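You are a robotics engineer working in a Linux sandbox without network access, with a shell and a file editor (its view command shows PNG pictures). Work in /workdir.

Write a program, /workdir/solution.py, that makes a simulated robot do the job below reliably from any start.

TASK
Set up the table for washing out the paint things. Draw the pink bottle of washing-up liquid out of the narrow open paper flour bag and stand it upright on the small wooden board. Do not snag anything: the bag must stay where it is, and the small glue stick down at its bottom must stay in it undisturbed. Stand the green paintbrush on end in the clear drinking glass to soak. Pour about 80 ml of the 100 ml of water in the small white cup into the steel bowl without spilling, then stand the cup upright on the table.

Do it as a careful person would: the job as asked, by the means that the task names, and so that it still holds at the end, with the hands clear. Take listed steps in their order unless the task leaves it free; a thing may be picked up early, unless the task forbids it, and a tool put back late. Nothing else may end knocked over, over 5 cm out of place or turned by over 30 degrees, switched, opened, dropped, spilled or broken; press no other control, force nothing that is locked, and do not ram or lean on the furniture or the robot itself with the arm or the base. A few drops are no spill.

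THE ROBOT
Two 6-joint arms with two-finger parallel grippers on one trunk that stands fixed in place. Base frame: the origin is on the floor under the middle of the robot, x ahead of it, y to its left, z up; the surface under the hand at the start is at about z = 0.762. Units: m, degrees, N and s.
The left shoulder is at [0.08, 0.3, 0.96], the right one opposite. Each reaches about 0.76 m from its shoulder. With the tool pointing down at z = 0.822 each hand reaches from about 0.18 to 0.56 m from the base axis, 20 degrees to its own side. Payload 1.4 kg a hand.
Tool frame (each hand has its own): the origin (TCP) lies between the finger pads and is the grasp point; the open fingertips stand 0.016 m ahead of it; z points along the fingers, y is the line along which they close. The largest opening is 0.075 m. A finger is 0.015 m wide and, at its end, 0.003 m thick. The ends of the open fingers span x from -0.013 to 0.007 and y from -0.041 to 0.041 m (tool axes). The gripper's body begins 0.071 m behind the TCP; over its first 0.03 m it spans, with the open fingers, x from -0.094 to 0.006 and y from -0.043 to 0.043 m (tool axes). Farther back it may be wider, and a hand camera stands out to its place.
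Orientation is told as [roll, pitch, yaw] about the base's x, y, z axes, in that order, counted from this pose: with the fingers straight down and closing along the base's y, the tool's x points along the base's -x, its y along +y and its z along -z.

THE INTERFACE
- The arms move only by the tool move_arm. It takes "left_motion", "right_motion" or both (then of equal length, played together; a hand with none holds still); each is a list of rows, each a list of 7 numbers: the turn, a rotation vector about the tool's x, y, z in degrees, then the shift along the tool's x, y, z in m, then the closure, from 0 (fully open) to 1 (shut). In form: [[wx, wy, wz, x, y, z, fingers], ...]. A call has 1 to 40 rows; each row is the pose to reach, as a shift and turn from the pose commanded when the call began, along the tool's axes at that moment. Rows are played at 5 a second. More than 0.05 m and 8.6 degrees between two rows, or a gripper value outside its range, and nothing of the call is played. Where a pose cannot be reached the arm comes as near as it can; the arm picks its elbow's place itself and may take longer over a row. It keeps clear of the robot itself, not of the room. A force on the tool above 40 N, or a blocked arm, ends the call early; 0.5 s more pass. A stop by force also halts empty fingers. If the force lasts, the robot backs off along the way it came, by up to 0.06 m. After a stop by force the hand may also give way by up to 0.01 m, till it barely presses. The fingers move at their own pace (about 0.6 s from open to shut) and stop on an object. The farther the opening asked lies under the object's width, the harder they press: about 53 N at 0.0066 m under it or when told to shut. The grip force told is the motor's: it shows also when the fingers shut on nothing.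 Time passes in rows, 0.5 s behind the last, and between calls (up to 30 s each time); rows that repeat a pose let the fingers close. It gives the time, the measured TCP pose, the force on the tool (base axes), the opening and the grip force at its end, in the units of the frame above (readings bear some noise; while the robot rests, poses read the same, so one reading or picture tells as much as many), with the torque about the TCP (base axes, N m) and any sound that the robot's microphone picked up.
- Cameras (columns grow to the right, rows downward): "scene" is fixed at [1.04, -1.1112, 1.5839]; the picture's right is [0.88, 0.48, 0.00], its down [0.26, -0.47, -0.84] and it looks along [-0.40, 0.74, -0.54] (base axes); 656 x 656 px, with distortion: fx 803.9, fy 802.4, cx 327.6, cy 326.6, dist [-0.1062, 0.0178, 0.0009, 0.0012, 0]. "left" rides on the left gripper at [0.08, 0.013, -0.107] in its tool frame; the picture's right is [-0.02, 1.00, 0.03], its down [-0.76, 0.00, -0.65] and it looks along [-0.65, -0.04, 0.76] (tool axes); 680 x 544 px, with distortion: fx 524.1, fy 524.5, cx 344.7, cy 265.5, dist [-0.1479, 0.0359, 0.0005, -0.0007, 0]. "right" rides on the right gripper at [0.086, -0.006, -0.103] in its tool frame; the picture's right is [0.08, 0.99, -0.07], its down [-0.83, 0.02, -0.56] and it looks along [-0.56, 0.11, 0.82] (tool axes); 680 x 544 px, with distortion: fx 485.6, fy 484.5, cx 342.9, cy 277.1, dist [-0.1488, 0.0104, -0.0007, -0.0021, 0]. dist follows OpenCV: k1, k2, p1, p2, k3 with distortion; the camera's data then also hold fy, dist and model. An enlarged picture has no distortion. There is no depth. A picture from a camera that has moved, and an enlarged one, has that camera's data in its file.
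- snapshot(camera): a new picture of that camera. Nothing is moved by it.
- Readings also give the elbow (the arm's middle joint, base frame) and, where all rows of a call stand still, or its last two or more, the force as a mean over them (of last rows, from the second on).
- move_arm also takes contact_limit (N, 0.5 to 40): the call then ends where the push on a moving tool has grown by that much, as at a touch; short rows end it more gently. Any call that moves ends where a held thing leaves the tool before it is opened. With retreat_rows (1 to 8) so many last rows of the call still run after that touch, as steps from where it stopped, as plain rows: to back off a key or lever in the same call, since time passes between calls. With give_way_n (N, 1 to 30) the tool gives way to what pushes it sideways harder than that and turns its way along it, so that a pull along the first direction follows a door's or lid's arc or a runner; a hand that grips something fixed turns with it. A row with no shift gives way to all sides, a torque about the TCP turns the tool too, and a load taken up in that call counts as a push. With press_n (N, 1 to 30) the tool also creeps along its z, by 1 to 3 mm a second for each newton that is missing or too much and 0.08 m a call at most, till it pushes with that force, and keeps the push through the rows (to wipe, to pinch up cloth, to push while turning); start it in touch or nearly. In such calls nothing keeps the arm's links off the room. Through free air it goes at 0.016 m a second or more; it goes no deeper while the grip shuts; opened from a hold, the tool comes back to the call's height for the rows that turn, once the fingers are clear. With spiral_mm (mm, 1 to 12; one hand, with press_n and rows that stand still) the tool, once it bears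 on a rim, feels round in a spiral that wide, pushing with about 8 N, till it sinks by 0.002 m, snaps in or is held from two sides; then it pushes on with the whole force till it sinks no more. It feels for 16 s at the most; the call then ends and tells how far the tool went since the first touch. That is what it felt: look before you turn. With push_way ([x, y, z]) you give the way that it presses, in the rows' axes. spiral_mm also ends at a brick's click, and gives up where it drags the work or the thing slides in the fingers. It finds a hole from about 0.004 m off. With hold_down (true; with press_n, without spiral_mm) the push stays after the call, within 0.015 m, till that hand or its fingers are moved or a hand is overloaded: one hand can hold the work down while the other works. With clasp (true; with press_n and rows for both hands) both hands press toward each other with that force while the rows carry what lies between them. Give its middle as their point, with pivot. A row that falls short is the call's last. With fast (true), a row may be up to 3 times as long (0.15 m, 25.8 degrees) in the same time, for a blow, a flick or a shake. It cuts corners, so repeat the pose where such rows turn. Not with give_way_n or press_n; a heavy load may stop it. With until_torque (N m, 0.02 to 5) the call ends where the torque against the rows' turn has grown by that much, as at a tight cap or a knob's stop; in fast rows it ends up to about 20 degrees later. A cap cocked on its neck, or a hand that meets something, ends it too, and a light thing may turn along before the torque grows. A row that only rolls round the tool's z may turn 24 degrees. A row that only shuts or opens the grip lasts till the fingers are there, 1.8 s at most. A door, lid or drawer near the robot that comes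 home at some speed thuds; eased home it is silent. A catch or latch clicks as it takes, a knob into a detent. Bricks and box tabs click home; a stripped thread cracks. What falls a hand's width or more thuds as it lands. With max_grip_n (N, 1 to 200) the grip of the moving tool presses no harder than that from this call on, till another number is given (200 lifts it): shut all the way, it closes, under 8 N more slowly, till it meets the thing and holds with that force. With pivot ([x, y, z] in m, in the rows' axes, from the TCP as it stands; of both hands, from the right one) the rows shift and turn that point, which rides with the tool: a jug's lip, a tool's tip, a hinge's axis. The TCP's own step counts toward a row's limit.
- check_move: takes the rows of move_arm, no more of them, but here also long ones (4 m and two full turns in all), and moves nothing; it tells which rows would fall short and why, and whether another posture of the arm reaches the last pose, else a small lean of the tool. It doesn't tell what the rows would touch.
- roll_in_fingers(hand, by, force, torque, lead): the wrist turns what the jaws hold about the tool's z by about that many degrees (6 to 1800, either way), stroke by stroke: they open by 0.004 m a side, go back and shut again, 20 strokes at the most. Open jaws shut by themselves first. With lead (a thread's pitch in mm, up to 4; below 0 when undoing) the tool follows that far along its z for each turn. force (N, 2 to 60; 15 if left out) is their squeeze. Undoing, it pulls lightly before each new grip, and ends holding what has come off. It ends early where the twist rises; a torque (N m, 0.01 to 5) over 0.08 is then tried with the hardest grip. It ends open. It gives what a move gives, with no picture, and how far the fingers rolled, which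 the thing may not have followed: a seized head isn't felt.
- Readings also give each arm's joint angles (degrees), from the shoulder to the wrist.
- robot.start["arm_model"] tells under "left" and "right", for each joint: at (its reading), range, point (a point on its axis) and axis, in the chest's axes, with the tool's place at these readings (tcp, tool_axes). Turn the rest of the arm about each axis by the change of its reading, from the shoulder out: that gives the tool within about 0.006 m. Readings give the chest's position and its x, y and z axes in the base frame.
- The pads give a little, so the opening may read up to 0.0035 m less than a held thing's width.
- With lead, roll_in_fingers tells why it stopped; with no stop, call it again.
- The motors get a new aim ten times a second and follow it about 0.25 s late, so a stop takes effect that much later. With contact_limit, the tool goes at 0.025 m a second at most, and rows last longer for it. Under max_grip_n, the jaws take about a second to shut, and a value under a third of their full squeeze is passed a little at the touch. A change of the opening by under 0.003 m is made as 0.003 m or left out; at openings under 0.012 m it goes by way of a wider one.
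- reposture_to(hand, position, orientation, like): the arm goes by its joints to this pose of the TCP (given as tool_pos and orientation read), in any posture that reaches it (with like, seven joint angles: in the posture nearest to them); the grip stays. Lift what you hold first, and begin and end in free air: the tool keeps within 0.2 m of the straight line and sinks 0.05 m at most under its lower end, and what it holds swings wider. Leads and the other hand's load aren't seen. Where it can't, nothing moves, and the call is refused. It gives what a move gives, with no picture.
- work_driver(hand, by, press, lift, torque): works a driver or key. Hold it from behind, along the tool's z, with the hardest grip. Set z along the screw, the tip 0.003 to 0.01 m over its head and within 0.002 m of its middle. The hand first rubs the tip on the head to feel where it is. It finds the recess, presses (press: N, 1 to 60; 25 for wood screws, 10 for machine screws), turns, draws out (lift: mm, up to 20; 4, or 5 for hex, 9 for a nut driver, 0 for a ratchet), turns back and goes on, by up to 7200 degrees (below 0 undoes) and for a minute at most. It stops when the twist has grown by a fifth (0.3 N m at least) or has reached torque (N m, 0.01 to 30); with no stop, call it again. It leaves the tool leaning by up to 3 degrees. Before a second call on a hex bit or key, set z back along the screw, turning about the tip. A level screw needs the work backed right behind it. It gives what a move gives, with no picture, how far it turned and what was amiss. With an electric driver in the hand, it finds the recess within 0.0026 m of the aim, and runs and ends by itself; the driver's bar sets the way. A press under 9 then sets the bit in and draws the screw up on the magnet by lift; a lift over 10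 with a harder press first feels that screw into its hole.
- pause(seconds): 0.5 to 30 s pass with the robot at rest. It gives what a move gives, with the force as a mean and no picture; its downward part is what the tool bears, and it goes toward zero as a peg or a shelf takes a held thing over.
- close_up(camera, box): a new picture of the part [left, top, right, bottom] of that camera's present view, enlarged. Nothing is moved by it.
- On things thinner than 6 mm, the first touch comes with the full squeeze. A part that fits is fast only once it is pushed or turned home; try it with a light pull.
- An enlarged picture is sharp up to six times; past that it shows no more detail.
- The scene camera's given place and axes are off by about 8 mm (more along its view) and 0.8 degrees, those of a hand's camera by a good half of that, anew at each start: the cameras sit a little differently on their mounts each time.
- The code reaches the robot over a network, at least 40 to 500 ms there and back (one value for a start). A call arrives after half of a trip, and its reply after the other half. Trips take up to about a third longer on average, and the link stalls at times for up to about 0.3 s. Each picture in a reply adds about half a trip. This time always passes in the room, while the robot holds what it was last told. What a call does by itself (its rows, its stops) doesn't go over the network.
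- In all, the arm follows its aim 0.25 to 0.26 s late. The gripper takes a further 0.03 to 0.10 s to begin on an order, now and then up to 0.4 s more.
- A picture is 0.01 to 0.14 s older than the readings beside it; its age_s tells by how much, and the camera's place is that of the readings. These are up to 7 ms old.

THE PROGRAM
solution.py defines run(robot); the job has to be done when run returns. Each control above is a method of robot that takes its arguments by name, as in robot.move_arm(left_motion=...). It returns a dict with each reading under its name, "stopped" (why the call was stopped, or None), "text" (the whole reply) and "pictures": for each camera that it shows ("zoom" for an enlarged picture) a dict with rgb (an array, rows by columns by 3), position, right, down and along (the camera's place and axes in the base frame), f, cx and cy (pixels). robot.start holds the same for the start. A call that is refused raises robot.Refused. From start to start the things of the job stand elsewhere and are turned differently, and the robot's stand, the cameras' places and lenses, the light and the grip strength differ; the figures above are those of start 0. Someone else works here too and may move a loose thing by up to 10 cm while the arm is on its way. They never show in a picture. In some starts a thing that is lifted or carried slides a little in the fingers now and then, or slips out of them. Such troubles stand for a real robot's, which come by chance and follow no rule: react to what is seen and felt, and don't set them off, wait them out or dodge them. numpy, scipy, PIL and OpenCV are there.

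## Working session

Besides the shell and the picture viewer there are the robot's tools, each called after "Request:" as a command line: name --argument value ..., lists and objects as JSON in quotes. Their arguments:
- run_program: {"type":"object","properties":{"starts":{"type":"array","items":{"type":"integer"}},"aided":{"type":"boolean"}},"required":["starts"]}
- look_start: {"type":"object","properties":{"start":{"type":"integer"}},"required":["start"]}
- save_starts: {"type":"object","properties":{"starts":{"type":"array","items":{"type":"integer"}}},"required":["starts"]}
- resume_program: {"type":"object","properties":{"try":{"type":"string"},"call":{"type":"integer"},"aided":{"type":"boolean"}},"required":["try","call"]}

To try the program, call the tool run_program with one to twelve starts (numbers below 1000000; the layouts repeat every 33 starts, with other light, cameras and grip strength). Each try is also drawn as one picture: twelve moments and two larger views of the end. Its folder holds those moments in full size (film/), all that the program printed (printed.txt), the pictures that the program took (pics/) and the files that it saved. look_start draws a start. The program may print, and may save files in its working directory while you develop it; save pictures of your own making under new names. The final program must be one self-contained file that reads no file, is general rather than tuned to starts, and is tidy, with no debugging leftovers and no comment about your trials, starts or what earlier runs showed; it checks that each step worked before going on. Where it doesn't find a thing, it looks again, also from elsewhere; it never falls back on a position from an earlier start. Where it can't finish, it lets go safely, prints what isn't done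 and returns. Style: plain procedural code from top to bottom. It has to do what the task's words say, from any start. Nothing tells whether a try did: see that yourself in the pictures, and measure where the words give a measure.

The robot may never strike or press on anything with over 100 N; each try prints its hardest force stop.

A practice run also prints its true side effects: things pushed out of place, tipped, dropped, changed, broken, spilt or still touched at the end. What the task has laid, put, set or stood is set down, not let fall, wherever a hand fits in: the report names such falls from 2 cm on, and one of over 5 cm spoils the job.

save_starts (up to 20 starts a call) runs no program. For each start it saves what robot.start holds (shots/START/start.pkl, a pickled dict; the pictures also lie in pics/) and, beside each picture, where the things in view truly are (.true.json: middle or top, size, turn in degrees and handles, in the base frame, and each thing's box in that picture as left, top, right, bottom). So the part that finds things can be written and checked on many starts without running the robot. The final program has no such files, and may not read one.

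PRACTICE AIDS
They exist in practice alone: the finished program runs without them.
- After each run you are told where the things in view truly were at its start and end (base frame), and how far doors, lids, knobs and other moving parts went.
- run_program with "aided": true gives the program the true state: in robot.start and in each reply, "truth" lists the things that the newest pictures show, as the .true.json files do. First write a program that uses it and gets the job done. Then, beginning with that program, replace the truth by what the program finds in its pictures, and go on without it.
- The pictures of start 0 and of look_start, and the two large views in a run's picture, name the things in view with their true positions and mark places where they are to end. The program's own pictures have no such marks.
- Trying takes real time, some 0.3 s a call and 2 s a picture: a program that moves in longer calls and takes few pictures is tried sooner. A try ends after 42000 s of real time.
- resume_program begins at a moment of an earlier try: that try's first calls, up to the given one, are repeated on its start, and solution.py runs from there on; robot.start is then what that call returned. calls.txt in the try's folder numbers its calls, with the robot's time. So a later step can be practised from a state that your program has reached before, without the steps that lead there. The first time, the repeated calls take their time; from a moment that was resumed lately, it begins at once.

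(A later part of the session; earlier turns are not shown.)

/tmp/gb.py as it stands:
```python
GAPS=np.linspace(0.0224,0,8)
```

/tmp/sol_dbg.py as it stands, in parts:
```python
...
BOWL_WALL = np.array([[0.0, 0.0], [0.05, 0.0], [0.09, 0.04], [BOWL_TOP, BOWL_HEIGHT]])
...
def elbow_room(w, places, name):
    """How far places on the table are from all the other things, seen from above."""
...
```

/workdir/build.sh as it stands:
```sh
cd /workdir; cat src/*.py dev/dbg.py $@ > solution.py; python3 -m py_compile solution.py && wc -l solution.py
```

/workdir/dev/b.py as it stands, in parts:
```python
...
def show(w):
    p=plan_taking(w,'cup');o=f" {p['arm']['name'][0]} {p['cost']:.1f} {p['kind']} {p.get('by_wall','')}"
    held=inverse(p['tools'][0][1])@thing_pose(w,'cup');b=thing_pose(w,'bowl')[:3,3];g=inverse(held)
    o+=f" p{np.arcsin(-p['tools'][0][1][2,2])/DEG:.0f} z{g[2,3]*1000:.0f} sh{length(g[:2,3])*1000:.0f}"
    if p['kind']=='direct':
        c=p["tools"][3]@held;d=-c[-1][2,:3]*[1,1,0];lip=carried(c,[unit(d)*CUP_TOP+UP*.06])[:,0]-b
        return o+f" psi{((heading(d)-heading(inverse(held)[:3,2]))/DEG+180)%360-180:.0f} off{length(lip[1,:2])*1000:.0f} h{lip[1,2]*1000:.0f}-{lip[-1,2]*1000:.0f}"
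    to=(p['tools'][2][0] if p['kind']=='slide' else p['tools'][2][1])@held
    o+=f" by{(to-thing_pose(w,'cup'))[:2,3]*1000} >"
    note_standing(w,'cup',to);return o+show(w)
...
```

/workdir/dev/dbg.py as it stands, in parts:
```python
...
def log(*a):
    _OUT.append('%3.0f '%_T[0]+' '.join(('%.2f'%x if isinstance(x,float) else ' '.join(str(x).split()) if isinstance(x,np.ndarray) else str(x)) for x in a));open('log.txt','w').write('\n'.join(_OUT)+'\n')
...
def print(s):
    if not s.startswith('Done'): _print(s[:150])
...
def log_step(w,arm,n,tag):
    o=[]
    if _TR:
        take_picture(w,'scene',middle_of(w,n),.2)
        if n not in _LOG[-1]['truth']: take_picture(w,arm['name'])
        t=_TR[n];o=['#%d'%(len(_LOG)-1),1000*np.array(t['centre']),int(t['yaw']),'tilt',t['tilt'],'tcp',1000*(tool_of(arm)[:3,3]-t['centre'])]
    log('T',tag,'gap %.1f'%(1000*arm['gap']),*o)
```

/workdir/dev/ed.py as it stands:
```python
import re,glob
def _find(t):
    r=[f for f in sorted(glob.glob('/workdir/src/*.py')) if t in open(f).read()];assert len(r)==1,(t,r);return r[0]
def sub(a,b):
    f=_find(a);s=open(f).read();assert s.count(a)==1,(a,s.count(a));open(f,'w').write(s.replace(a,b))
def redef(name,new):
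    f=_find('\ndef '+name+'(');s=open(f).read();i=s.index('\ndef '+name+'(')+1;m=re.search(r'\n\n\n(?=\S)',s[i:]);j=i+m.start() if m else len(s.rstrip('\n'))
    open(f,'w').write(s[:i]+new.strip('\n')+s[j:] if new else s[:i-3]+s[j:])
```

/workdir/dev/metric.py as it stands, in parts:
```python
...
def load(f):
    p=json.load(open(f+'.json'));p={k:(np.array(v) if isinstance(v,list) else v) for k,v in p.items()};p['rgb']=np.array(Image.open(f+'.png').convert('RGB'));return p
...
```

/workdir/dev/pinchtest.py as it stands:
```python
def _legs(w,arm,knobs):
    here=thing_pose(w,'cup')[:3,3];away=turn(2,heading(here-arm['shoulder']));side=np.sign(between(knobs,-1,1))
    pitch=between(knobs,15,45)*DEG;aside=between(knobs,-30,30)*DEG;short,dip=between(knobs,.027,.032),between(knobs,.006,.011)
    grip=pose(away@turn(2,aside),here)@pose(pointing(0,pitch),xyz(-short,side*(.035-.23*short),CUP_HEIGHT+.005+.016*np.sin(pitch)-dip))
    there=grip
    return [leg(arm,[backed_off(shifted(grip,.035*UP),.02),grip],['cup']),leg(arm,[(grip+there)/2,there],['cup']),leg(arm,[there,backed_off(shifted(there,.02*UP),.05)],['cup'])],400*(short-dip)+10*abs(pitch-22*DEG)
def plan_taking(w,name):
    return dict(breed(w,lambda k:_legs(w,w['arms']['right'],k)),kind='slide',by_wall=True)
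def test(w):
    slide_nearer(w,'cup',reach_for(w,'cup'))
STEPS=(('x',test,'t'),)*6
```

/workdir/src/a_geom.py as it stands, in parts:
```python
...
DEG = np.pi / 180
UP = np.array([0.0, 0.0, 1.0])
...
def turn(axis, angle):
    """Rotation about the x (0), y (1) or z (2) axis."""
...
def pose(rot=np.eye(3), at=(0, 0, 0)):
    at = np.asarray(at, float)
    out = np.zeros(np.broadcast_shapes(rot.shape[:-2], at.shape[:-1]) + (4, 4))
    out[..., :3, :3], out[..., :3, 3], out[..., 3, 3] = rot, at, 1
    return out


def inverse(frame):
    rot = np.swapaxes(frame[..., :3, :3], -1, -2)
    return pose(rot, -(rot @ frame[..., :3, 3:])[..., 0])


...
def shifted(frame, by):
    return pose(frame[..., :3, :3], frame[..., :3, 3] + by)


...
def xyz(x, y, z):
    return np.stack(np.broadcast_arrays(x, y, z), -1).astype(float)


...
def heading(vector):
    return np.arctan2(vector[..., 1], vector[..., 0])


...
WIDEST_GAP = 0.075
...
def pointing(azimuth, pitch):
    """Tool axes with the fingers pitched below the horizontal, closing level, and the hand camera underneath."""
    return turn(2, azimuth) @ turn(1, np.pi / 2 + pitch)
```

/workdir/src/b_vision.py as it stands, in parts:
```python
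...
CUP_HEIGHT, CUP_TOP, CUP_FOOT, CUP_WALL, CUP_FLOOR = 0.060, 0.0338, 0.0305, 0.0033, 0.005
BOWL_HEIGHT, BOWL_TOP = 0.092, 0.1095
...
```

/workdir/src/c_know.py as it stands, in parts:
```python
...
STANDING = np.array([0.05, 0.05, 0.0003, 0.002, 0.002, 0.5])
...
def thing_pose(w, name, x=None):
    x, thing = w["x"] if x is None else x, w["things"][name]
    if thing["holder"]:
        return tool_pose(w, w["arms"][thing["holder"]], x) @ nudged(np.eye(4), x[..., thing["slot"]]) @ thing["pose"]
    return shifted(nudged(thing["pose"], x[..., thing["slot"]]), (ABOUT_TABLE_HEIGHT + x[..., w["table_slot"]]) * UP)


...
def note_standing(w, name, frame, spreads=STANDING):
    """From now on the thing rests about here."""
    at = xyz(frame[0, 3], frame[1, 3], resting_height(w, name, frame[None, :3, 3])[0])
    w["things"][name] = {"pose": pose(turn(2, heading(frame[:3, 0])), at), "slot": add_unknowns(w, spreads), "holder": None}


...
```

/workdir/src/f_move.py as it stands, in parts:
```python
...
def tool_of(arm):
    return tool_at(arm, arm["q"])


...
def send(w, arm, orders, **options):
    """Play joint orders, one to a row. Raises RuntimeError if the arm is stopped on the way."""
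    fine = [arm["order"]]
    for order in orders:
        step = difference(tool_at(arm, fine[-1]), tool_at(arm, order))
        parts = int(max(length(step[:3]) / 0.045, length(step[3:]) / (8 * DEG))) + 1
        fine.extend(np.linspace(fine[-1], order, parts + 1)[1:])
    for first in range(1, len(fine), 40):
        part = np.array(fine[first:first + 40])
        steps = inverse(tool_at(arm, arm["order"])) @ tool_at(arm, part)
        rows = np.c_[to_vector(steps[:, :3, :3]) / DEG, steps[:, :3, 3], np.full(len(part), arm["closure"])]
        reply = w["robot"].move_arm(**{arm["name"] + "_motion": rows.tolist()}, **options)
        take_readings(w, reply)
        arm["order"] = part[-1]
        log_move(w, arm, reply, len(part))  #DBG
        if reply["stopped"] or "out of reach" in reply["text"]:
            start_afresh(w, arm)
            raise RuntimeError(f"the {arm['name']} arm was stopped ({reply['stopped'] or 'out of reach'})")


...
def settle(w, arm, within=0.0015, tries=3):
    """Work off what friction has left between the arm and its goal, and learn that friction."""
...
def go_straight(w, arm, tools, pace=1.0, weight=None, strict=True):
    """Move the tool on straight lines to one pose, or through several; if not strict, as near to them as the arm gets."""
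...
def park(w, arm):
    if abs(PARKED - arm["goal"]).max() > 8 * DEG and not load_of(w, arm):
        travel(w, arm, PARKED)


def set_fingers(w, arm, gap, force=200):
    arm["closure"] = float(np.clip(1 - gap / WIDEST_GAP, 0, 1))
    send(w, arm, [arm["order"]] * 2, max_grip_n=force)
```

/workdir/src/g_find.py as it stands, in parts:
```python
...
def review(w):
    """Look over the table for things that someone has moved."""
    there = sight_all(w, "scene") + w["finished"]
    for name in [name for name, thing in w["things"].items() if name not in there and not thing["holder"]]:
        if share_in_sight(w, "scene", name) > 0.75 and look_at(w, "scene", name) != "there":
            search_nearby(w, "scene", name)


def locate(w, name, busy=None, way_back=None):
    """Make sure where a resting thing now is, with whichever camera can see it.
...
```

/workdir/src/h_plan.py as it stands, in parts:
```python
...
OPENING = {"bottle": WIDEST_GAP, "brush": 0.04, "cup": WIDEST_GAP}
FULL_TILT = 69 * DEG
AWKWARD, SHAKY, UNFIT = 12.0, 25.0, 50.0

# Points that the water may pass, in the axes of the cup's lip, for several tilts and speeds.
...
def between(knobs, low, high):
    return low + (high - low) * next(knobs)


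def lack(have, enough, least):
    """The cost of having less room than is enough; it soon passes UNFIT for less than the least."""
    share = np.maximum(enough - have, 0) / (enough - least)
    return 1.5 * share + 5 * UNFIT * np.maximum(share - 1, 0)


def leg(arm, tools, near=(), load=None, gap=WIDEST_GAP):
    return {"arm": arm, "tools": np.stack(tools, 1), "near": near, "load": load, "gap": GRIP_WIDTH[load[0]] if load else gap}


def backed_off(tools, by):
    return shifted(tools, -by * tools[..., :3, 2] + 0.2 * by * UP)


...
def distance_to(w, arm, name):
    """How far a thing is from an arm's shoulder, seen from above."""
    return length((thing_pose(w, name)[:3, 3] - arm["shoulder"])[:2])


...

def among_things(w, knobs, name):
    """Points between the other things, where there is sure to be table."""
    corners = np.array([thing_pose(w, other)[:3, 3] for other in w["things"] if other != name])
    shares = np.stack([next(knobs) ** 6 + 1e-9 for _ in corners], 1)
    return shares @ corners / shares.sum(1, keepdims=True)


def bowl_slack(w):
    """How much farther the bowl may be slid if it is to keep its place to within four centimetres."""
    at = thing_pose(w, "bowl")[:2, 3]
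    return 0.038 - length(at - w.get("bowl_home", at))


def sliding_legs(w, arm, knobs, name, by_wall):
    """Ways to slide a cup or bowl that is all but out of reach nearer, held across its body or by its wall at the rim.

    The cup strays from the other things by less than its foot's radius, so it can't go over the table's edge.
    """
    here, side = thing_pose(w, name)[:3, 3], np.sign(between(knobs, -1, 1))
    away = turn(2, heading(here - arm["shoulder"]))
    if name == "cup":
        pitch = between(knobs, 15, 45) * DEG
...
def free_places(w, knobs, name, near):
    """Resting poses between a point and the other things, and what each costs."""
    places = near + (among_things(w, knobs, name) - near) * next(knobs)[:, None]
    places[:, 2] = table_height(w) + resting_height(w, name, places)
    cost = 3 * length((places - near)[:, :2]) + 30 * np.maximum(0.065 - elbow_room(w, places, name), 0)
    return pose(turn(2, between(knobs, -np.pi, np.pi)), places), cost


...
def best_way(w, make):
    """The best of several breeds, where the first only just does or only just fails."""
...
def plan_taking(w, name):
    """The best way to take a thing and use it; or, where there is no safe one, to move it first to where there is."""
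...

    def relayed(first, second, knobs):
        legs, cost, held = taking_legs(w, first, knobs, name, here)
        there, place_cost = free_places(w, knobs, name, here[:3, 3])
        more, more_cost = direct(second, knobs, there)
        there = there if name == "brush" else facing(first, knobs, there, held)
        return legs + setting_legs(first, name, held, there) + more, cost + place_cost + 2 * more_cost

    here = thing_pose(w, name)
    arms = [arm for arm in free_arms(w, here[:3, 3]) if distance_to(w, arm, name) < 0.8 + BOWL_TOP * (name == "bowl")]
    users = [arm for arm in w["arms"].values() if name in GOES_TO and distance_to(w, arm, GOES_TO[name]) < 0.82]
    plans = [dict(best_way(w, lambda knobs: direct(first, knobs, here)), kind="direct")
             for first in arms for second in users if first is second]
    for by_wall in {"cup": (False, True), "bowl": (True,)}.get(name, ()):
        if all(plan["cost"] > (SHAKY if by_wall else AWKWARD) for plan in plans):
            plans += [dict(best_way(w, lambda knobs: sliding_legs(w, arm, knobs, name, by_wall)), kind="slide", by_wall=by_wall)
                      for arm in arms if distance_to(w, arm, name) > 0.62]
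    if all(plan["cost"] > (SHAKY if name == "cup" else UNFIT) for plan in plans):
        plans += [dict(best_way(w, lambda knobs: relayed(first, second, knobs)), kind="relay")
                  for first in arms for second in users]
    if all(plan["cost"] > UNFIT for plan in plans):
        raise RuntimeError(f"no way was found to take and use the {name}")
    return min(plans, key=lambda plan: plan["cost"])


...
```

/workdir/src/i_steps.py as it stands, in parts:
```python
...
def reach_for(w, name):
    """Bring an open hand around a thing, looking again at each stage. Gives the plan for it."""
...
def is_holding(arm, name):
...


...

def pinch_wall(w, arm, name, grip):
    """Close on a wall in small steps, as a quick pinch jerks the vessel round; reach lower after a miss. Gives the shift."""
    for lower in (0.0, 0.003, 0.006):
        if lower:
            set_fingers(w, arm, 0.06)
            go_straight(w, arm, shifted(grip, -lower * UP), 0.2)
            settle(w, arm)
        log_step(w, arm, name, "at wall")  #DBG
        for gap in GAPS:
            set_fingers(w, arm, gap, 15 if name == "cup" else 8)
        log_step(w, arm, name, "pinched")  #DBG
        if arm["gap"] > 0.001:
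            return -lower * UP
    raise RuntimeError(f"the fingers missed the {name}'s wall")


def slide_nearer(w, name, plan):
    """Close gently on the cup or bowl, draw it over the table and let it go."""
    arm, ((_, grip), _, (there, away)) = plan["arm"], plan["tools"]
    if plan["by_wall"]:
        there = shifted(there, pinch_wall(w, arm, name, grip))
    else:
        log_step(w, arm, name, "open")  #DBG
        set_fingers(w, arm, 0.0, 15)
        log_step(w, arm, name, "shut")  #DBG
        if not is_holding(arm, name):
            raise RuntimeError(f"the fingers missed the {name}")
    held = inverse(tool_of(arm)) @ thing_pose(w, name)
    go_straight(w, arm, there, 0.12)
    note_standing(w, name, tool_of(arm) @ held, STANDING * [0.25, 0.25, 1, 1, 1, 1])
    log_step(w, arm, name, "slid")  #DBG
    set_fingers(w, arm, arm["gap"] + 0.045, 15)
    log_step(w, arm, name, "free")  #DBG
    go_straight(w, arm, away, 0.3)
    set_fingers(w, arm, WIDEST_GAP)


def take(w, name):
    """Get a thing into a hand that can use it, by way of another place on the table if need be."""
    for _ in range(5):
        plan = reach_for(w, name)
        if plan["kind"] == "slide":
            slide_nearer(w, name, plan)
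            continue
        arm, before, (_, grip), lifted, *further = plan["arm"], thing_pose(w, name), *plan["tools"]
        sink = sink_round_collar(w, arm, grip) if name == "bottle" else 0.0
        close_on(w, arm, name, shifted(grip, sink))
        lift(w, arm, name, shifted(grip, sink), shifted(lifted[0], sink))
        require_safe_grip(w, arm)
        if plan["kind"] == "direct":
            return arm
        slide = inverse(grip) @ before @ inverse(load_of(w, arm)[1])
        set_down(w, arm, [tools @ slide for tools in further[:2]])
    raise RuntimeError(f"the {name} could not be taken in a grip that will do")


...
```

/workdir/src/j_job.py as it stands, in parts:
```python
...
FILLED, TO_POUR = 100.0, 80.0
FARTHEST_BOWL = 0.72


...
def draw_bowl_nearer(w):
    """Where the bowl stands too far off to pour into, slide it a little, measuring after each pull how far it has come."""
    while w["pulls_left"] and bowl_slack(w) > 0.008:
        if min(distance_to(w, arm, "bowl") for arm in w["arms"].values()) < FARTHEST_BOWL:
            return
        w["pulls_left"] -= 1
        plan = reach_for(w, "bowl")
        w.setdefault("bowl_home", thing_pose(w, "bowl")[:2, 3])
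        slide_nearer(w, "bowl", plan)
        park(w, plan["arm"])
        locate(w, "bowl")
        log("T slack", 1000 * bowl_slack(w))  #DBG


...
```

```bash
cd /workdir; ./tl 42 | grep -v "plan\|slid\|free" | cut -c7-; bash build.sh dev/pinchtest.py /tmp/gb.py
```

```text
art215
at wall gap 74.9 #24 [764 -6 783] 94 tilt 0 tcp [-18.5 -34.4 38.1]
pinched gap 2.2 #25 [751 -6 784] 131 tilt 0 tcp [ -5.4 -33.8 37.6]
at wall gap 74.9 #36 [735 -14 783] 125 tilt 0 tcp [-14 -33.7 38.1]
pinched gap 2.6 #37 [712 -17 783] 179 tilt 0 tcp [ 8 -29 37.2]
OUBLE test the right arm was stopped (out of reach)
at wall gap 74.9 #47 [693 -27 783] 179 tilt 0 tcp [-19 -30.8 38.1]
pinched gap 2.4 #48 [684 -25 783] -145 tilt 0 tcp [ -9.4 -32.1 39.5]
OUBLE test the right arm was stopped (out of reach)
at wall gap 74.9 #59 [648 -32 783] -143 tilt 0 tcp [ -3.4 -37.4 37.7]
pinched gap 2.4 #60 [643 -32 783] -122 tilt 0 tcp [ 3.1 -36.2 41 ]
at wall gap 74.9 #71 [638 -34 783] -124 tilt 0 tcp [ -1 -38 37.6]
pinched gap 3.1 #72 [619 -46 784] -73 tilt 0 tcp [ 16.3 -25.5 34.3]
at wall gap 74.6 #83 [620 -46 783] -73 tilt 0 tcp [ 7.5 -37.6 37.3]
pinched gap 2.4 #84 [604 -60 783] -17 tilt 0 tcp [ 22.8 -20.8 37.8]
at wall gap 74.9 #95 [605 -59 783] -16 tilt 0 tcp [-36.2 10.6 37 ]
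pinched gap 4.8 #96 [598 -72 784] -54 tilt 0 tcp [-26.3 22.3 39.2]
at wall gap 74.4 #107 [593 -74 783] -53 tilt 0 tcp [-36 9.4 36.8]
pinched gap 2.4 #108 [589 -78 783] -74 tilt 0 tcp [-30.1 14.3 39.3]
tart38
at wall gap 75.0 #24 [ 815 -175 788] -142 tilt 0 tcp [-30.5 -25.2 38.6]
pinched gap 0.0 #25 [ 813 -177 788] -132 tilt 0 tcp [-28.6 -24.7 42.2]
at wall gap 60.1 #26 [ 815 -176 788] -133 tilt 0 tcp [-29.7 -24.7 34.4]
pinched gap 2.5 #27 [ 790 -167 788] -68 tilt 0 tcp [ -4.8 -29.7 32.6]
at wall gap 75.0 #41 [ 778 -168 788] -69 tilt 0 tcp [-35.9 15.6 36.7]
pinched gap 2.5 #42 [ 778 -174 788] -85 tilt 0 tcp [-33.1 21.6 40.9]
at wall gap 75.0 #56 [ 773 -177 788] -81 tilt 0 tcp [-40 13.9 36.5]
pinched gap 2.5 #57 [ 762 -185 788] -125 tilt 0 tcp [-27.7 21.7 37.8]
at wall gap 75.0 #68 [ 763 -184 788] -125 tilt 0 tcp [-38.5 14.5 35.8]
pinched gap 2.5 #69 [ 751 -191 788] -172 tilt 0 tcp [-25.1 22.8 38.5]
at wall gap 75.0 #81 [ 749 -192 788] -171 tilt 0 tcp [-36.8 14.2 35.9]
pinched gap 2.5 #82 [ 739 -198 788] 144 tilt 0 tcp [-26.4 22.3 36.5]
at wall gap 75.0 #94 [ 739 -199 788] 145 tilt 0 tcp [-36.4 14 36.5]
pinched gap 2.2 #95 [ 729 -208 788] 99 tilt 0 tcp [-23.8 23.6 37.6]
2203 solution.py
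```

Request:
run_program --starts '[38,215]' --aided true

```text
start 38: the program ran to its end; ended at 420 s after 286 calls; force stops 0; side effects: spilled 3 ml or g; something was spilt; picture: runs/043_start38/film.png
truly, at the start (base frame, m): washing-up liquid middle [0.695, 0.078, 0.873], turned -95.0 degrees; breakfast board middle [0.77, 0.28, 0.764], turned -96.0 degrees; paintbrush middle [0.535, -0.094, 0.764], turned 113.0 degrees; glass top [0.503, -0.233, 0.767], turned -102.0 degrees; paint cup middle [0.815, -0.176, 0.788], turned -142.0 degrees; steel bowl middle [0.685, -0.394, 0.804], turned -8.0 degrees; glass middle [0.503, -0.233, 0.806], turned -102.0 degrees; bag of flour middle [0.693, 0.063, 0.852], turned -95.0 degrees
truly, at the end (base frame, m): washing-up liquid middle [0.695, 0.078, 0.873], turned -95.0 degrees; breakfast board middle [0.77, 0.28, 0.764], turned -96.0 degrees; paintbrush middle [0.535, -0.094, 0.764], turned 113.0 degrees; glass top [0.503, -0.233, 0.767], turned -102.0 degrees; paint cup middle [0.708, -0.211, 0.788], turned -84.0 degrees; steel bowl middle [0.685, -0.394, 0.804], turned -8.0 degrees; wall table top [1.476, -0.064, 0.758], turned -91.0 degrees; glass middle [0.503, -0.233, 0.806], turned -102.0 degrees

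start 215: the program ran to its end; ended at 378 s after 251 calls; force stops 0; side effects: spilled 3 ml or g; something was spilt; picture: runs/043_start215/film.png
truly, at the start (base frame, m): washing-up liquid middle [0.647, 0.099, 0.869], turned -93.0 degrees; breakfast board middle [0.656, 0.336, 0.759], turned -165.0 degrees; paintbrush middle [0.438, -0.076, 0.76], turned -127.0 degrees; glass top [0.475, -0.41, 0.762], turned -17.0 degrees; paint cup middle [0.763, -0.006, 0.783], turned 94.0 degrees; steel bowl middle [0.754, -0.243, 0.799], turned -17.0 degrees; glass middle [0.475, -0.41, 0.801], turned -17.0 degrees; bag of flour middle [0.646, 0.084, 0.847], turned -93.0 degrees
truly, at the end (base frame, m): washing-up liquid middle [0.647, 0.099, 0.869], turned -93.0 degrees; breakfast board middle [0.656, 0.336, 0.759], turned -165.0 degrees; paintbrush middle [0.438, -0.076, 0.76], turned -127.0 degrees; glass top [0.475, -0.41, 0.762], turned -17.0 degrees; paint cup middle [0.664, -0.032, 0.783], turned 8.0 degrees; steel bowl middle [0.754, -0.243, 0.799], turned -17.0 degrees; wall table top [1.564, -0.02, 0.753], turned -89.0 degrees; glass middle [0.475, -0.41, 0.801], turned -17.0 degrees
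```

```bash
cd /workdir; ./tl 43 | grep -v "plan\|slid\|free" | cut -c7-
```

```text
art215
at wall gap 74.9 #24 [763 -6 783] 94 tilt 0 tcp [-17.8 -33 38 ]
pinched gap 2.4 #25 [752 -5 783] 130 tilt 0 tcp [ -6.4 -32.5 39.4]
at wall gap 74.9 #38 [751 -5 783] 130 tilt 0 tcp [-10.6 -34.8 39.2]
pinched gap 2.4 #39 [731 -9 783] -179 tilt 0 tcp [ 8.8 -29.8 41.6]
at wall gap 74.9 #50 [732 -8 783] -179 tilt 0 tcp [-12.7 -37.1 37.1]
pinched gap 2.4 #51 [722 -10 783] -133 tilt 0 tcp [ -2.3 -33 38.3]
at wall gap 74.9 #64 [719 -11 783] -134 tilt 0 tcp [ -8.5 -36 37.1]
pinched gap 3.6 #65 [698 -19 783] -82 tilt 0 tcp [ 10.2 -27.7 35.5]
at wall gap 74.9 #76 [698 -19 783] -82 tilt 0 tcp [-12.7 -34.7 37.7]
pinched gap 2.4 #77 [689 -23 783] -48 tilt 0 tcp [ -2.6 -32.4 38.4]
at wall gap 74.9 #88 [687 -24 783] -49 tilt 0 tcp [ -6 -37.9 36.9]
pinched gap 2.6 #89 [665 -31 783] 8 tilt 0 tcp [ 13.3 -28.4 33.3]
tart38
at wall gap 75.0 #25 [ 816 -176 788] -141 tilt 0 tcp [-39.5 19.2 38.6]
pinched gap 0.0 #26 [ 815 -178 788] -163 tilt 0 tcp [-38.8 20.3 42.2]
at wall gap 59.8 #27 [ 819 -179 788] -161 tilt 0 tcp [-39.7 22.4 36.5]
pinched gap 2.5 #28 [ 813 -182 788] 174 tilt 0 tcp [-31.3 26.1 38.8]
at wall gap 75.0 #41 [ 806 -187 788] -178 tilt 0 tcp [-34.5 22.8 37.6]
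pinched gap 7.4 #42 [ 782 -199 788] 118 tilt 0 tcp [-10.4 31.4 32.3]
at wall gap 75.0 #53 [ 783 -199 788] 118 tilt 0 tcp [-39 15.4 38.6]
pinched gap 2.8 #54 [ 761 -210 788] 48 tilt 0 tcp [-18.9 27.2 34.4]
at wall gap 74.4 #68 [ 761 -211 788] 48 tilt 0 tcp [-12.7 40.1 38 ]
pinched gap 2.8 #69 [ 744 -207 788] 3 tilt 0 tcp [ 3.1 34.5 36.6]
at wall gap 74.4 #81 [ 745 -206 788] 3 tilt 0 tcp [-34.7 16.4 37.2]
pinched gap 2.5 #82 [ 732 -214 788] -40 tilt 0 tcp [-21.2 25.9 36.9]
at wall gap 74.4 #95 [ 730 -214 788] -41 tilt 0 tcp [-11.1 40.4 37.6]
pinched gap 7.1 #96 [ 708 -211 788] -84 tilt 0 tcp [ 8.6 32.5 30.3]
```

```bash
cd /workdir
python3 - <<'E'
exec(open('/workdir/dev/ed.py').read())
redef('among_things','''
def overhang(w, places):
    """How far places lie outside the span of the things, within which there is sure to be table."""
    ways = turn(2, np.arange(0, 360, 2) * DEG)[..., 0].T
    corners = np.array([thing_pose(w, name)[:3, 3] for name in w["things"]])
    return (places @ ways - (corners @ ways).max(0)).max(-1)
''')
sub('''    """Resting poses between a point and the other things, and what each costs."""
    places = near + (among_things(w, knobs, name) - near) * next(knobs)[:, None]
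''','''    """Resting poses between a point and the other things, where there is sure to be table, and what each costs."""
    corners = np.array([thing_pose(w, other)[:3, 3] for other in w["things"] if other != name])
    shares = np.stack([next(knobs) ** 6 + 1e-9 for _ in corners], 1)
    places = near + next(knobs)[:, None] * (shares @ corners / shares.sum(1, keepdims=True) - near)
''')
redef('sliding_legs','''
def sliding_legs(w, arm, knobs, name, kind):
    """Ways to slide a thing that is all but out of reach nearer.

    The bowl is pinched by its wall. That would splash the water out of the cup, so the cup is clasped round its body or,
    where it is too far off for that, towed slantwise by one fingertip inside its rim.
    """
    here, side = thing_pose(w, name)[:3, 3], np.sign(between(knobs, -1, 1))
    away = heading(here - arm["shoulder"])
    aside, veer, pitch = between(knobs, -30, 30) * DEG, between(knobs, -60, 60) * DEG, between(knobs, 15, 42) * DEG
    if kind == "pinch":
        slant, aside, far = between(knobs, -45, 45) * DEG, between(knobs, 110, 250) * DEG, np.clip(bowl_slack(w), 0, 0.028)
        axes = turn(1, pitch) @ turn(0, slant) @ turn(2, side * np.pi / 2) @ turn(0, np.pi)
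        grip = pose(axes, [BOWL_TOP - 0.003, 0, BOWL_HEIGHT])
        cost = 10 * (pitch - 15 * DEG) + abs(slant) + 3 * abs(veer)
    elif kind == "clasp":
        short, height, far = between(knobs, 0, 0.014), between(knobs, 0.03, 0.05), between(knobs, 0.02, 0.105)
        grip = pose(pointing(0, pitch), xyz(-short, 0, height))
        cost = 100 * height + (short / 0.007) ** 2 + far * (10 * abs(veer) - 30 * np.cos(veer))
    else:
        short, dip, far = between(knobs, 0.014, 0.032), between(knobs, 0.006, 0.011), between(knobs, 0.04, 0.075)
        grip = pose(pointing(0, pitch), xyz(-short, side * 0.027, CUP_HEIGHT + 0.005 + 0.016 * np.sin(pitch) - dip))
        veer = aside - side * 65 * DEG
        cost = 10 + 400 * (short - dip) - 150 * far * np.cos(veer)
    grip = pose(turn(2, away + aside), here) @ grip
    pull = -xyz(far * np.cos(away + veer), far * np.sin(away + veer), 0)
    there = shifted(grip, pull)
    ready = backed_off(grip, 0.075) if kind == "clasp" else backed_off(shifted(grip, 0.035 * UP), 0.02)
    legs = [leg(arm, [ready, grip], [name]),
            leg(arm, [(grip + there) / 2, there], [name]),
            leg(arm, [there, backed_off(shifted(there, 0.02 * UP), 0.05)], [name])]
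    free = np.min([elbow_room(w, here + share * pull, name) for share in (0.5, 1)], 0)
    rim, foot = (CUP_TOP, CUP_FOOT) if name == "cup" else (BOWL_TOP, BOWL_WALL[1, 0])
    return legs, cost + lack(free - rim, 0.03, 0.005) + lack(foot - overhang(w, here + pull), 0.015, 0.003)
''')
sub('''    for by_wall in {"cup": (False, True), "bowl": (True,)}.get(name, ()):
        if all(plan["cost"] > (SHAKY if by_wall else AWKWARD) for plan in plans):
            plans += [dict(best_way(w, lambda knobs: sliding_legs(w, arm, knobs, name, by_wall)), kind="slide", by_wall=by_wall)
''','''    for kind in SLIDES.get(name, ()):
        if all(plan["cost"] > (SHAKY if kind == "tow" else AWKWARD) for plan in plans):
            plans += [dict(best_way(w, lambda knobs: sliding_legs(w, arm, knobs, name, kind)), kind=kind)
''')
sub('''FULL_TILT = 69''','''SLIDES = {"cup": ("clasp", "tow"), "bowl": ("pinch",)}
FULL_TILT = 69''')
redef('pinch_wall','''
def pinch_bowl(w, arm, grip):
    """Close gently on the bowl's wall, reaching lower after a miss. Gives the shift."""
    for lower in (0.0, 0.003, 0.006):
        if lower:
            set_fingers(w, arm, 0.06)
            go_straight(w, arm, shifted(grip, -lower * UP), 0.2)
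            settle(w, arm)
        log_step(w, arm, "bowl", "at wall")  #DBG
        for gap in (0.024, 0.018, 0.012, 0.0):
            set_fingers(w, arm, gap, 8)
        if arm["gap"] > 0.001:
            return -lower * UP
    raise RuntimeError("the fingers missed the bowl's wall")
''')
redef('slide_nearer','''
def slide_nearer(w, name, plan):
    """Take hold of the cup or bowl, draw it slowly over the table and let it go."""
    arm, ((_, grip), _, (there, away)), sink = plan["arm"], plan["tools"], 0.0
    if plan["kind"] == "pinch":
        sink = pinch_bowl(w, arm, grip)
    elif plan["kind"] == "clasp":
        set_fingers(w, arm, 0.0, 15)
        if not is_holding(arm, name):
            raise RuntimeError(f"the fingers missed the {name}")
    else:
        sink = -0.004 * UP
        set_fingers(w, arm, 0.026, 15)
        go_straight(w, arm, shifted(0.85 * grip + 0.15 * there, sink), 0.06)
    log_step(w, arm, name, "hold")  #DBG
    held = inverse(tool_of(arm)) @ thing_pose(w, name)
    go_straight(w, arm, shifted(there, sink), 0.1)
    note_standing(w, name, tool_of(arm) @ held, STANDING * [0.3, 0.3, 1, 1, 1, 1])
    log_step(w, arm, name, "slid")  #DBG
    set_fingers(w, arm, max(arm["gap"] + 0.015, 0.05))
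    log_step(w, arm, name, "free")  #DBG
    go_straight(w, arm, away, 0.3)
    set_fingers(w, arm, WIDEST_GAP)
''')
sub('''        if plan["kind"] == "slide":''','''        if plan["kind"] in SLIDES["cup"]:''')
E
grep -n -A8 "^def note_standing" src/c_know.py; grep -n '"slide"' src/*.py
sed -i "s/p\['kind'\]=='slide'/p['kind']!='relay'/" dev/b.py
(python3 dev/b.py 5 13 17 0 > v/a.txt 2>&1 & python3 dev/b.py 9 31 29 > v/b.txt 2>&1; wait; cat v/a.txt v/b.txt)
cat > dev/slideonly.py <<'E'
def test(w):
    for _ in range(4):
        review(w);locate(w,'cup')
        if plan_taking(w,'cup')['kind']=='direct': return
        slide_nearer(w,'cup',reach_for(w,'cup'))
        for a in w['arms'].values(): park(w,a)
STEPS=(('x',test,'t'),)
E
bash build.sh dev/slideonly.py
```

```text
119:def note_standing(w, name, frame, spreads=STANDING):
120-    """From now on the thing rests about here."""
121-    at = xyz(frame[0, 3], frame[1, 3], resting_height(w, name, frame[None, :3, 3])[0])
122-    w["things"][name] = {"pose": pose(turn(2, heading(frame[:3, 0])), at), "slot": add_unknowns(w, spreads), "holder": None}
123-
124-
125-def note_leaning(w, name, frame):
126-    """From now on the thing rests about at this pose, on something else than the table."""
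127-    slot = add_unknowns(w, [0.005] * 3 + [4 * DEG] * 3)
 5 r 11.7 tow  p20 z61 sh35 by[-56.  50.] > r 7.6 direct  p28 z41 sh5 psi45 off8 h133-112 10s
13 r 8.9 clasp  p28 z50 sh9 by[-57.  70.] > r 4.9 direct  p39 z21 sh4 psi-56 off35 h149-115 14s
17 r 18.6 tow  p24 z61 sh39 by[-11. -39.] > r 12.9 clasp  p28 z50 sh14 by[-97. -38.] > r 7.1 direct  p41 z22 sh5 psi61 off50 h156-132 28s
 0 BOWL 1.5 [ -0.  69.  37.  32. 113.  45.] at[-79. -72.  92.] lean16 r 7.4 direct  p39 z20 sh6 psi64 off52 h171-120 6s
 9 r 11.7 clasp  p25 z50 sh14 by[-86. -60.] > r 8.0 direct  p37 z20 sh7 psi-64 off52 h161-127 46s
31 l 1.1 clasp  p36 z30 sh0 by[-105.    2.] > r 5.1 direct  p40 z20 sh5 psi58 off39 h153-121 16s
29 BOWL 3.7 [ -4.  71.  37.  25. 112.  56.] at[-90. -57.  92.] lean29 r 15.6 direct  p30 z39 sh7 psi-66 off56 h152-116 10s
2203 solution.py
```

Request:
run_program --starts '[38,215,5,17]' --aided true

```text
start 38: the program ran to its end; ended at 113 s after 65 calls; force stops 0; side effects: none; picture: runs/044_start38/film.png
truly, at the start (base frame, m): washing-up liquid middle [0.695, 0.078, 0.873], turned -95.0 degrees; breakfast board middle [0.77, 0.28, 0.764], turned -96.0 degrees; paintbrush middle [0.535, -0.094, 0.764], turned 113.0 degrees; glass top [0.503, -0.233, 0.767], turned -102.0 degrees; paint cup middle [0.815, -0.176, 0.788], turned -142.0 degrees; steel bowl middle [0.685, -0.394, 0.804], turned -8.0 degrees; glass middle [0.503, -0.233, 0.806], turned -102.0 degrees; bag of flour middle [0.693, 0.063, 0.852], turned -95.0 degrees
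truly, at the end (base frame, m): washing-up liquid middle [0.695, 0.078, 0.873], turned -95.0 degrees; breakfast board middle [0.77, 0.28, 0.764], turned -96.0 degrees; paintbrush middle [0.535, -0.094, 0.764], turned 113.0 degrees; glass top [0.503, -0.233, 0.767], turned -102.0 degrees; paint cup middle [0.764, -0.139, 0.788], turned -169.0 degrees; steel bowl middle [0.685, -0.394, 0.804], turned -8.0 degrees; wall table top [1.476, -0.064, 0.758], turned -91.0 degrees; glass middle [0.503, -0.233, 0.806], turned -102.0 degrees

start 215: the program ran to its end; ended at 118 s after 65 calls; force stops 0; side effects: none; picture: runs/044_start215/film.png
truly, at the start (base frame, m): washing-up liquid middle [0.647, 0.099, 0.869], turned -93.0 degrees; breakfast board middle [0.656, 0.336, 0.759], turned -165.0 degrees; paintbrush middle [0.438, -0.076, 0.76], turned -127.0 degrees; glass top [0.475, -0.41, 0.762], turned -17.0 degrees; paint cup middle [0.763, -0.006, 0.783], turned 94.0 degrees; steel bowl middle [0.754, -0.243, 0.799], turned -17.0 degrees; glass middle [0.475, -0.41, 0.801], turned -17.0 degrees; bag of flour middle [0.646, 0.084, 0.847], turned -93.0 degrees
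truly, at the end (base frame, m): washing-up liquid middle [0.647, 0.099, 0.869], turned -93.0 degrees; breakfast board middle [0.656, 0.336, 0.759], turned -165.0 degrees; paintbrush middle [0.438, -0.076, 0.76], turned -127.0 degrees; glass top [0.475, -0.41, 0.762], turned -17.0 degrees; paint cup middle [0.706, -0.049, 0.783], turned 111.0 degrees; steel bowl middle [0.754, -0.243, 0.799], turned -17.0 degrees; wall table top [1.564, -0.02, 0.753], turned -89.0 degrees; glass middle [0.475, -0.41, 0.801], turned -17.0 degrees
Trouble: the right arm was stopped (out of reach).

start 5: the program ran to its end; ended at 126 s after 67 calls; force stops 0; side effects: none; picture: runs/044_start5/film.png
truly, at the start (base frame, m): washing-up liquid middle [0.695, 0.078, 0.873], turned -95.0 degrees; breakfast board middle [0.77, 0.28, 0.764], turned -96.0 degrees; paintbrush middle [0.535, -0.094, 0.764], turned 113.0 degrees; glass top [0.503, -0.233, 0.767], turned -102.0 degrees; paint cup middle [0.815, -0.176, 0.788], turned -142.0 degrees; steel bowl middle [0.685, -0.394, 0.804], turned -8.0 degrees; glass middle [0.503, -0.233, 0.806], turned -102.0 degrees; bag of flour middle [0.693, 0.063, 0.852], turned -95.0 degrees
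truly, at the end (base frame, m): washing-up liquid middle [0.695, 0.078, 0.873], turned -95.0 degrees; breakfast board middle [0.77, 0.28, 0.764], turned -96.0 degrees; paintbrush middle [0.535, -0.094, 0.764], turned 113.0 degrees; glass top [0.503, -0.233, 0.767], turned -102.0 degrees; paint cup middle [0.752, -0.145, 0.788], turned -165.0 degrees; steel bowl middle [0.685, -0.394, 0.804], turned -8.0 degrees; wall table top [1.476, -0.064, 0.758], turned -91.0 degrees; glass middle [0.503, -0.233, 0.806], turned -102.0 degrees

start 17: the program ran to its end; ended at 149 s after 93 calls; force stops 0; side effects: the hand isn't clear of paint cup; picture: runs/044_start17/film.png
truly, at the start (base frame, m): washing-up liquid middle [0.647, 0.099, 0.869], turned -93.0 degrees; breakfast board middle [0.656, 0.336, 0.759], turned -165.0 degrees; paintbrush middle [0.438, -0.076, 0.76], turned -127.0 degrees; glass top [0.475, -0.41, 0.762], turned -17.0 degrees; paint cup middle [0.763, -0.006, 0.783], turned 94.0 degrees; steel bowl middle [0.754, -0.243, 0.799], turned -17.0 degrees; glass middle [0.475, -0.41, 0.801], turned -17.0 degrees; bag of flour middle [0.646, 0.084, 0.847], turned -93.0 degrees
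truly, at the end (base frame, m): washing-up liquid middle [0.647, 0.099, 0.869], turned -93.0 degrees; breakfast board middle [0.656, 0.336, 0.759], turned -165.0 degrees; paintbrush middle [0.438, -0.076, 0.76], turned -127.0 degrees; glass top [0.475, -0.41, 0.762], turned -17.0 degrees; paint cup middle [0.73, -0.042, 0.783], turned 112.0 degrees; steel bowl middle [0.754, -0.243, 0.799], turned -17.0 degrees; wall table top [1.564, -0.02, 0.753], turned -89.0 degrees; bag of flour middle [0.646, 0.084, 0.847], turned -93.0 degrees; glass middle [0.475, -0.41, 0.801], turned -17.0 degrees
CRASH
```

```bash
cd /workdir; ./tl 44
```

```text
-- 4_start17
 52 plan cup right 17.88 tow [ 23.9 79.7 37.7 -1.7 103.1 6.4]
 88 T hold gap 25.2 #29 [762 -11 783] 101 tilt 0 tcp [-22.1 -26.4 38 ]
 94 T slid gap 25.2 #30 [743 -36 783] 112 tilt 0 tcp [-13.3 -37.1 37.5]
 96 T free gap 50.0 #31 [743 -36 783] 112 tilt 0 tcp [-13.3 -35.4 38.2]
105 plan cup right 11.87 direct [20.7 78.7 38 6.3 87.1 -1.5]
ValueError: too many values to unpack (expected 3)
-- _start215
 52 plan cup right 15.16 tow [ 24.3 82.7 35.2 -6.4 104.5 5.8]
 94 T hold gap 26.9 #27 [763 -7 783] 96 tilt 0 tcp [-15.2 -26.7 35.1]
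101 T slid gap 27.1 #28 [746 -33 783] 110 tilt 0 tcp [-10.6 -39.2 37.2]
103 TROUBLE test the right arm was stopped (out of reach)
-- 4_start38
 52 plan cup right 16.33 tow [10.5 85.6 27.8 -1.9 84.3 -2 ]
 91 T hold gap 27.6 #28 [ 812 -175 788] -144 tilt 0 tcp [-34.1 25 37.9]
 98 T slid gap 27.6 #29 [ 765 -139 788] -170 tilt 0 tcp [-27.8 36.8 38.3]
101 T free gap 49.6 #30 [ 765 -139 788] -170 tilt 0 tcp [-27.6 35.4 37.1]
-- 44_start5
 52 plan cup right 12.94 tow [ 8.8 85.7 28.4 -2.5 78.8 -4.1]
101 T hold gap 26.0 #26 [ 811 -173 788] -151 tilt 0 tcp [-34.3 15.7 38.4]
109 T slid gap 26.0 #27 [ 763 -145 788] -170 tilt 0 tcp [-30.5 31.8 38.2]
112 T free gap 50.2 #28 [ 763 -145 788] -170 tilt 0 tcp [-29.5 30.5 39.3]
```

```bash
cd /workdir; grep -h '!!' runs/044_start215/log.txt runs/042_start215/log.txt | cut -c1-420; ./lg 44_215 94 120 | cut -c1-150; python3 - <<'E'
import pickle,numpy as np
np.set_printoptions(precision=1,suppress=True,linewidth=200)
L=pickle.load(open('/workdir/runs/044_start215/log.pkl','rb'))
for m in L['moves']:
    if m['t']>88: print(m['t'],m['n'],np.degrees(m['order']),np.degrees(m['read']),round(m['gap']*1000),m['force'])
E
grep -c "out of reach" runs/0[23]*/log.txt | grep -v ":0"; grep -n "told" src/*.py | cut -c1-200
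```

```text
103   !! ["right hand out of reach, approached as far as the arm can: row 1 (row 1: the arm can't take that pose from this posture; short by 0.0 m and 3.0 degrees)"]
144   !! ["right hand out of reach, approached as far as the arm can: row 1 (row 1: the arm can't take that pose from this posture; short by 0.0 m and 3.0 degrees)"]
191   !! ["right hand out of reach, approached as far as the arm can: row 1 (row 1: the arm can't take that pose from this posture; short by 0.0 m and 4.0 degrees)"]
 94 T hold gap 26.9 #27 [763. -7. 783.] 96 tilt 0 tcp [-15.2 -26.7 35.1]
101 T slid gap 27.1 #28 [746. -33. 783.] 110 tilt 0 tcp [-10.6 -39.2 37.2]
103 !! ["right hand out of reach, approached as far as the arm can: row 1 (row 1: the arm can't take that pose from this posture; short by 0.0 m and 3
103 TROUBLE test the right arm was stopped (out of reach)
116 == test
116 end; pictures 32 moves 32 cpu 24.10
90.7 2 [ 24.1  82.2  34.   -6.5 104.6   7.1] [ 24.3  83.   32.3  -7.1 104.5   7.3] 27 [1.9, 1.2, 0.2]
93.9 12 [ 23.6  80.6  38.3  -9.3 104.1   6.9] [ 24.   81.   37.3 -11.  104.1   7.3] 27 [4.9, 2.4, -0.9]
100.6 26 [ 20.3  70.8  59.2 -20.5 101.1   5.6] [ 20.9  71.   58.3 -22.6 100.9   6.5] 27 [5.5, 4.0, -0.4]
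102.8 2 [ 20.3  70.8  59.2 -20.5 101.1   5.6] [ 21.   70.9  58.3 -23.2 100.8   6.6] 50 [-1.6, 0.0, 0.1]
106.6 2 [ 21.   70.9  58.3 -23.2 100.8   6.6] [ 21.   70.9  58.3 -23.2 100.8   6.6] 65 [-1.6, 0.4, 0.1]
110.1 13 [ 22.7  51.6  89.4 -34.1 102.2   7. ] [ 21.5  53.4  91.4 -36.  101.2   6.7] 65 [4.0, 1.8, -1.8]
111.4 2 [ 22.7  51.6  89.4 -34.1 102.2   7. ] [ 21.5  53.4  91.5 -36.4 101.1   6.7] 75 [4.5, 0.9, -2.0]
116.2 19 [ -0.1 -25.6  99.2  59.2  90.3   1.4] [ -2.6 -26.4 102.2  57.3  89.   -0.6] 75 [0.8, 1.3, -1.1]
src/b_vision.py:139:def told_camera(picture):
src/c_know.py:52:        arm["seat"] = inverse(arm["told"]) @ told_camera(w["lenses"][name])
src/c_know.py:63:        arm["told"] = pose(rot, reply[name + "_tool_pos"])
src/c_know.py:98:        return nudged(told_camera(picture), x[..., w["scene_slot"]])
src/c_know.py:100:    return tool_pose(w, arm, x) @ nudged(inverse(arm["told"]) @ told_camera(picture), x[..., arm["camera_slot"]])
src/f_move.py:14:    """After a stop all motors are told to stay where they were read. Let the arm come to rest and go on from there."""
src/f_move.py:45:    """What the motors must be told so that the soft arm truly takes these postures under its load."""
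```

```bash
cd /workdir
python3 - <<'E'
exec(open('/workdir/dev/ed.py').read())
sub('''        arm["order"] = part[-1]
''','''        moving, arm["order"] = (part != arm["order"]).any(), part[-1]
''')
sub('''if reply["stopped"] or "out of reach" in reply["text"]:''','''if reply["stopped"] or (moving and "out of reach" in reply["text"]):''')
sub('''        slant, aside, far = between(knobs, -45, 45) * DEG, between(knobs, 110, 250) * DEG, np.clip(bowl_slack(w), 0, 0.028)
''','''        slant, aside = between(knobs, -45, 45) * DEG, between(knobs, 110, 250) * DEG
        far = np.clip(min(bowl_slack(w), distance_to(w, arm, name) - FARTHEST_BOWL + 0.014), 0, 0.032)
''')
sub('''FARTHEST_BOWL = 0.72
''','')
sub('''FULL_TILT = 69 * DEG
''','''FULL_TILT = 69 * DEG
FARTHEST_BOWL = 0.72
''')
sub('bowl_slack(w) > 0.008','bowl_slack(w) > 0.009')
sub('''    here = thing_pose(w, name)
    arms = [arm for arm in free_arms''','''    def is_awkward(plan):
        """A cup that is gripped high up has little room to slide before it drops out."""
        (_, grip), *_ = plan["tools"]
        return plan["cost"] > AWKWARD or (grip - here)[2, 3] > 0.032

    here = thing_pose(w, name)
    arms = [arm for arm in free_arms''')
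sub('''if all(plan["cost"] > (SHAKY if kind == "tow" else AWKWARD) for plan in plans):''','''if all(plan["cost"] > SHAKY if kind == "tow" else is_awkward(plan) for plan in plans):''')
sub('''            leg(arm, [(grip + there) / 2, there], [name]),
            leg(arm, [there, backed_off(shifted(there, 0.02 * UP), 0.05)], [name])]
''','''            leg(arm, [(grip + there) / 2, there], [name], gap=gap),
            leg(arm, [there, backed_off(shifted(there, 0.02 * UP), 0.05)], [name], gap=gap)]
''')
sub('''    there = shifted(grip, pull)
''','''    there, gap = shifted(grip, pull), WIDEST_GAP if kind == "clasp" else 0.05
''')
E
(python3 dev/b.py 5 17 0 7 > v/a.txt 2>&1 & python3 dev/b.py 27 31 29 13 > v/b.txt 2>&1; wait; cat v/a.txt v/b.txt); bash build.sh
```

```text
 5 r 11.5 tow  p21 z60 sh36 by[-58.  48.] > r 2.6 clasp  p28 z48 sh3 by[-105.  -10.] > r 3.2 direct  p41 z21 sh2 psi-50 off9 h129-71 11s
17 r 17.4 tow  p24 z61 sh39 by[-15. -55.] > r 7.5 clasp  p29 z50 sh9 by[-100.  -31.] > r 7.4 direct  p41 z21 sh7 psi63 off51 h163-125 24s
 0 BOWL 1.5 [ -1.  69.  37.  32. 112.  44.] at[-78. -73.  92.] lean16 r 7.5 direct  p38 z21 sh7 psi-63 off52 h163-129 6s
 7 r 4.4 direct  p38 z23 sh1 psi51 off29 h140-109 2s
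27 r 5.0 clasp  p29 z49 sh2 by[-50. -91.] > r 3.2 direct  p43 z21 sh1 psi45 off13 h140-118 9s
31 l 1.1 clasp  p36 z30 sh0 by[-105.    2.] > r 5.1 direct  p40 z20 sh5 psi58 off39 h153-121 16s
29 BOWL 3.7 [ -4.  71.  37.  25. 112.  56.] at[-90. -57.  92.] lean29 r 13.8 direct  p33 z33 sh7 psi69 off55 h156-122 8s
13 r 8.9 clasp  p28 z50 sh9 by[-57.  70.] > r 4.9 direct  p39 z21 sh4 psi-56 off35 h149-115 12s
2202 solution.py
```

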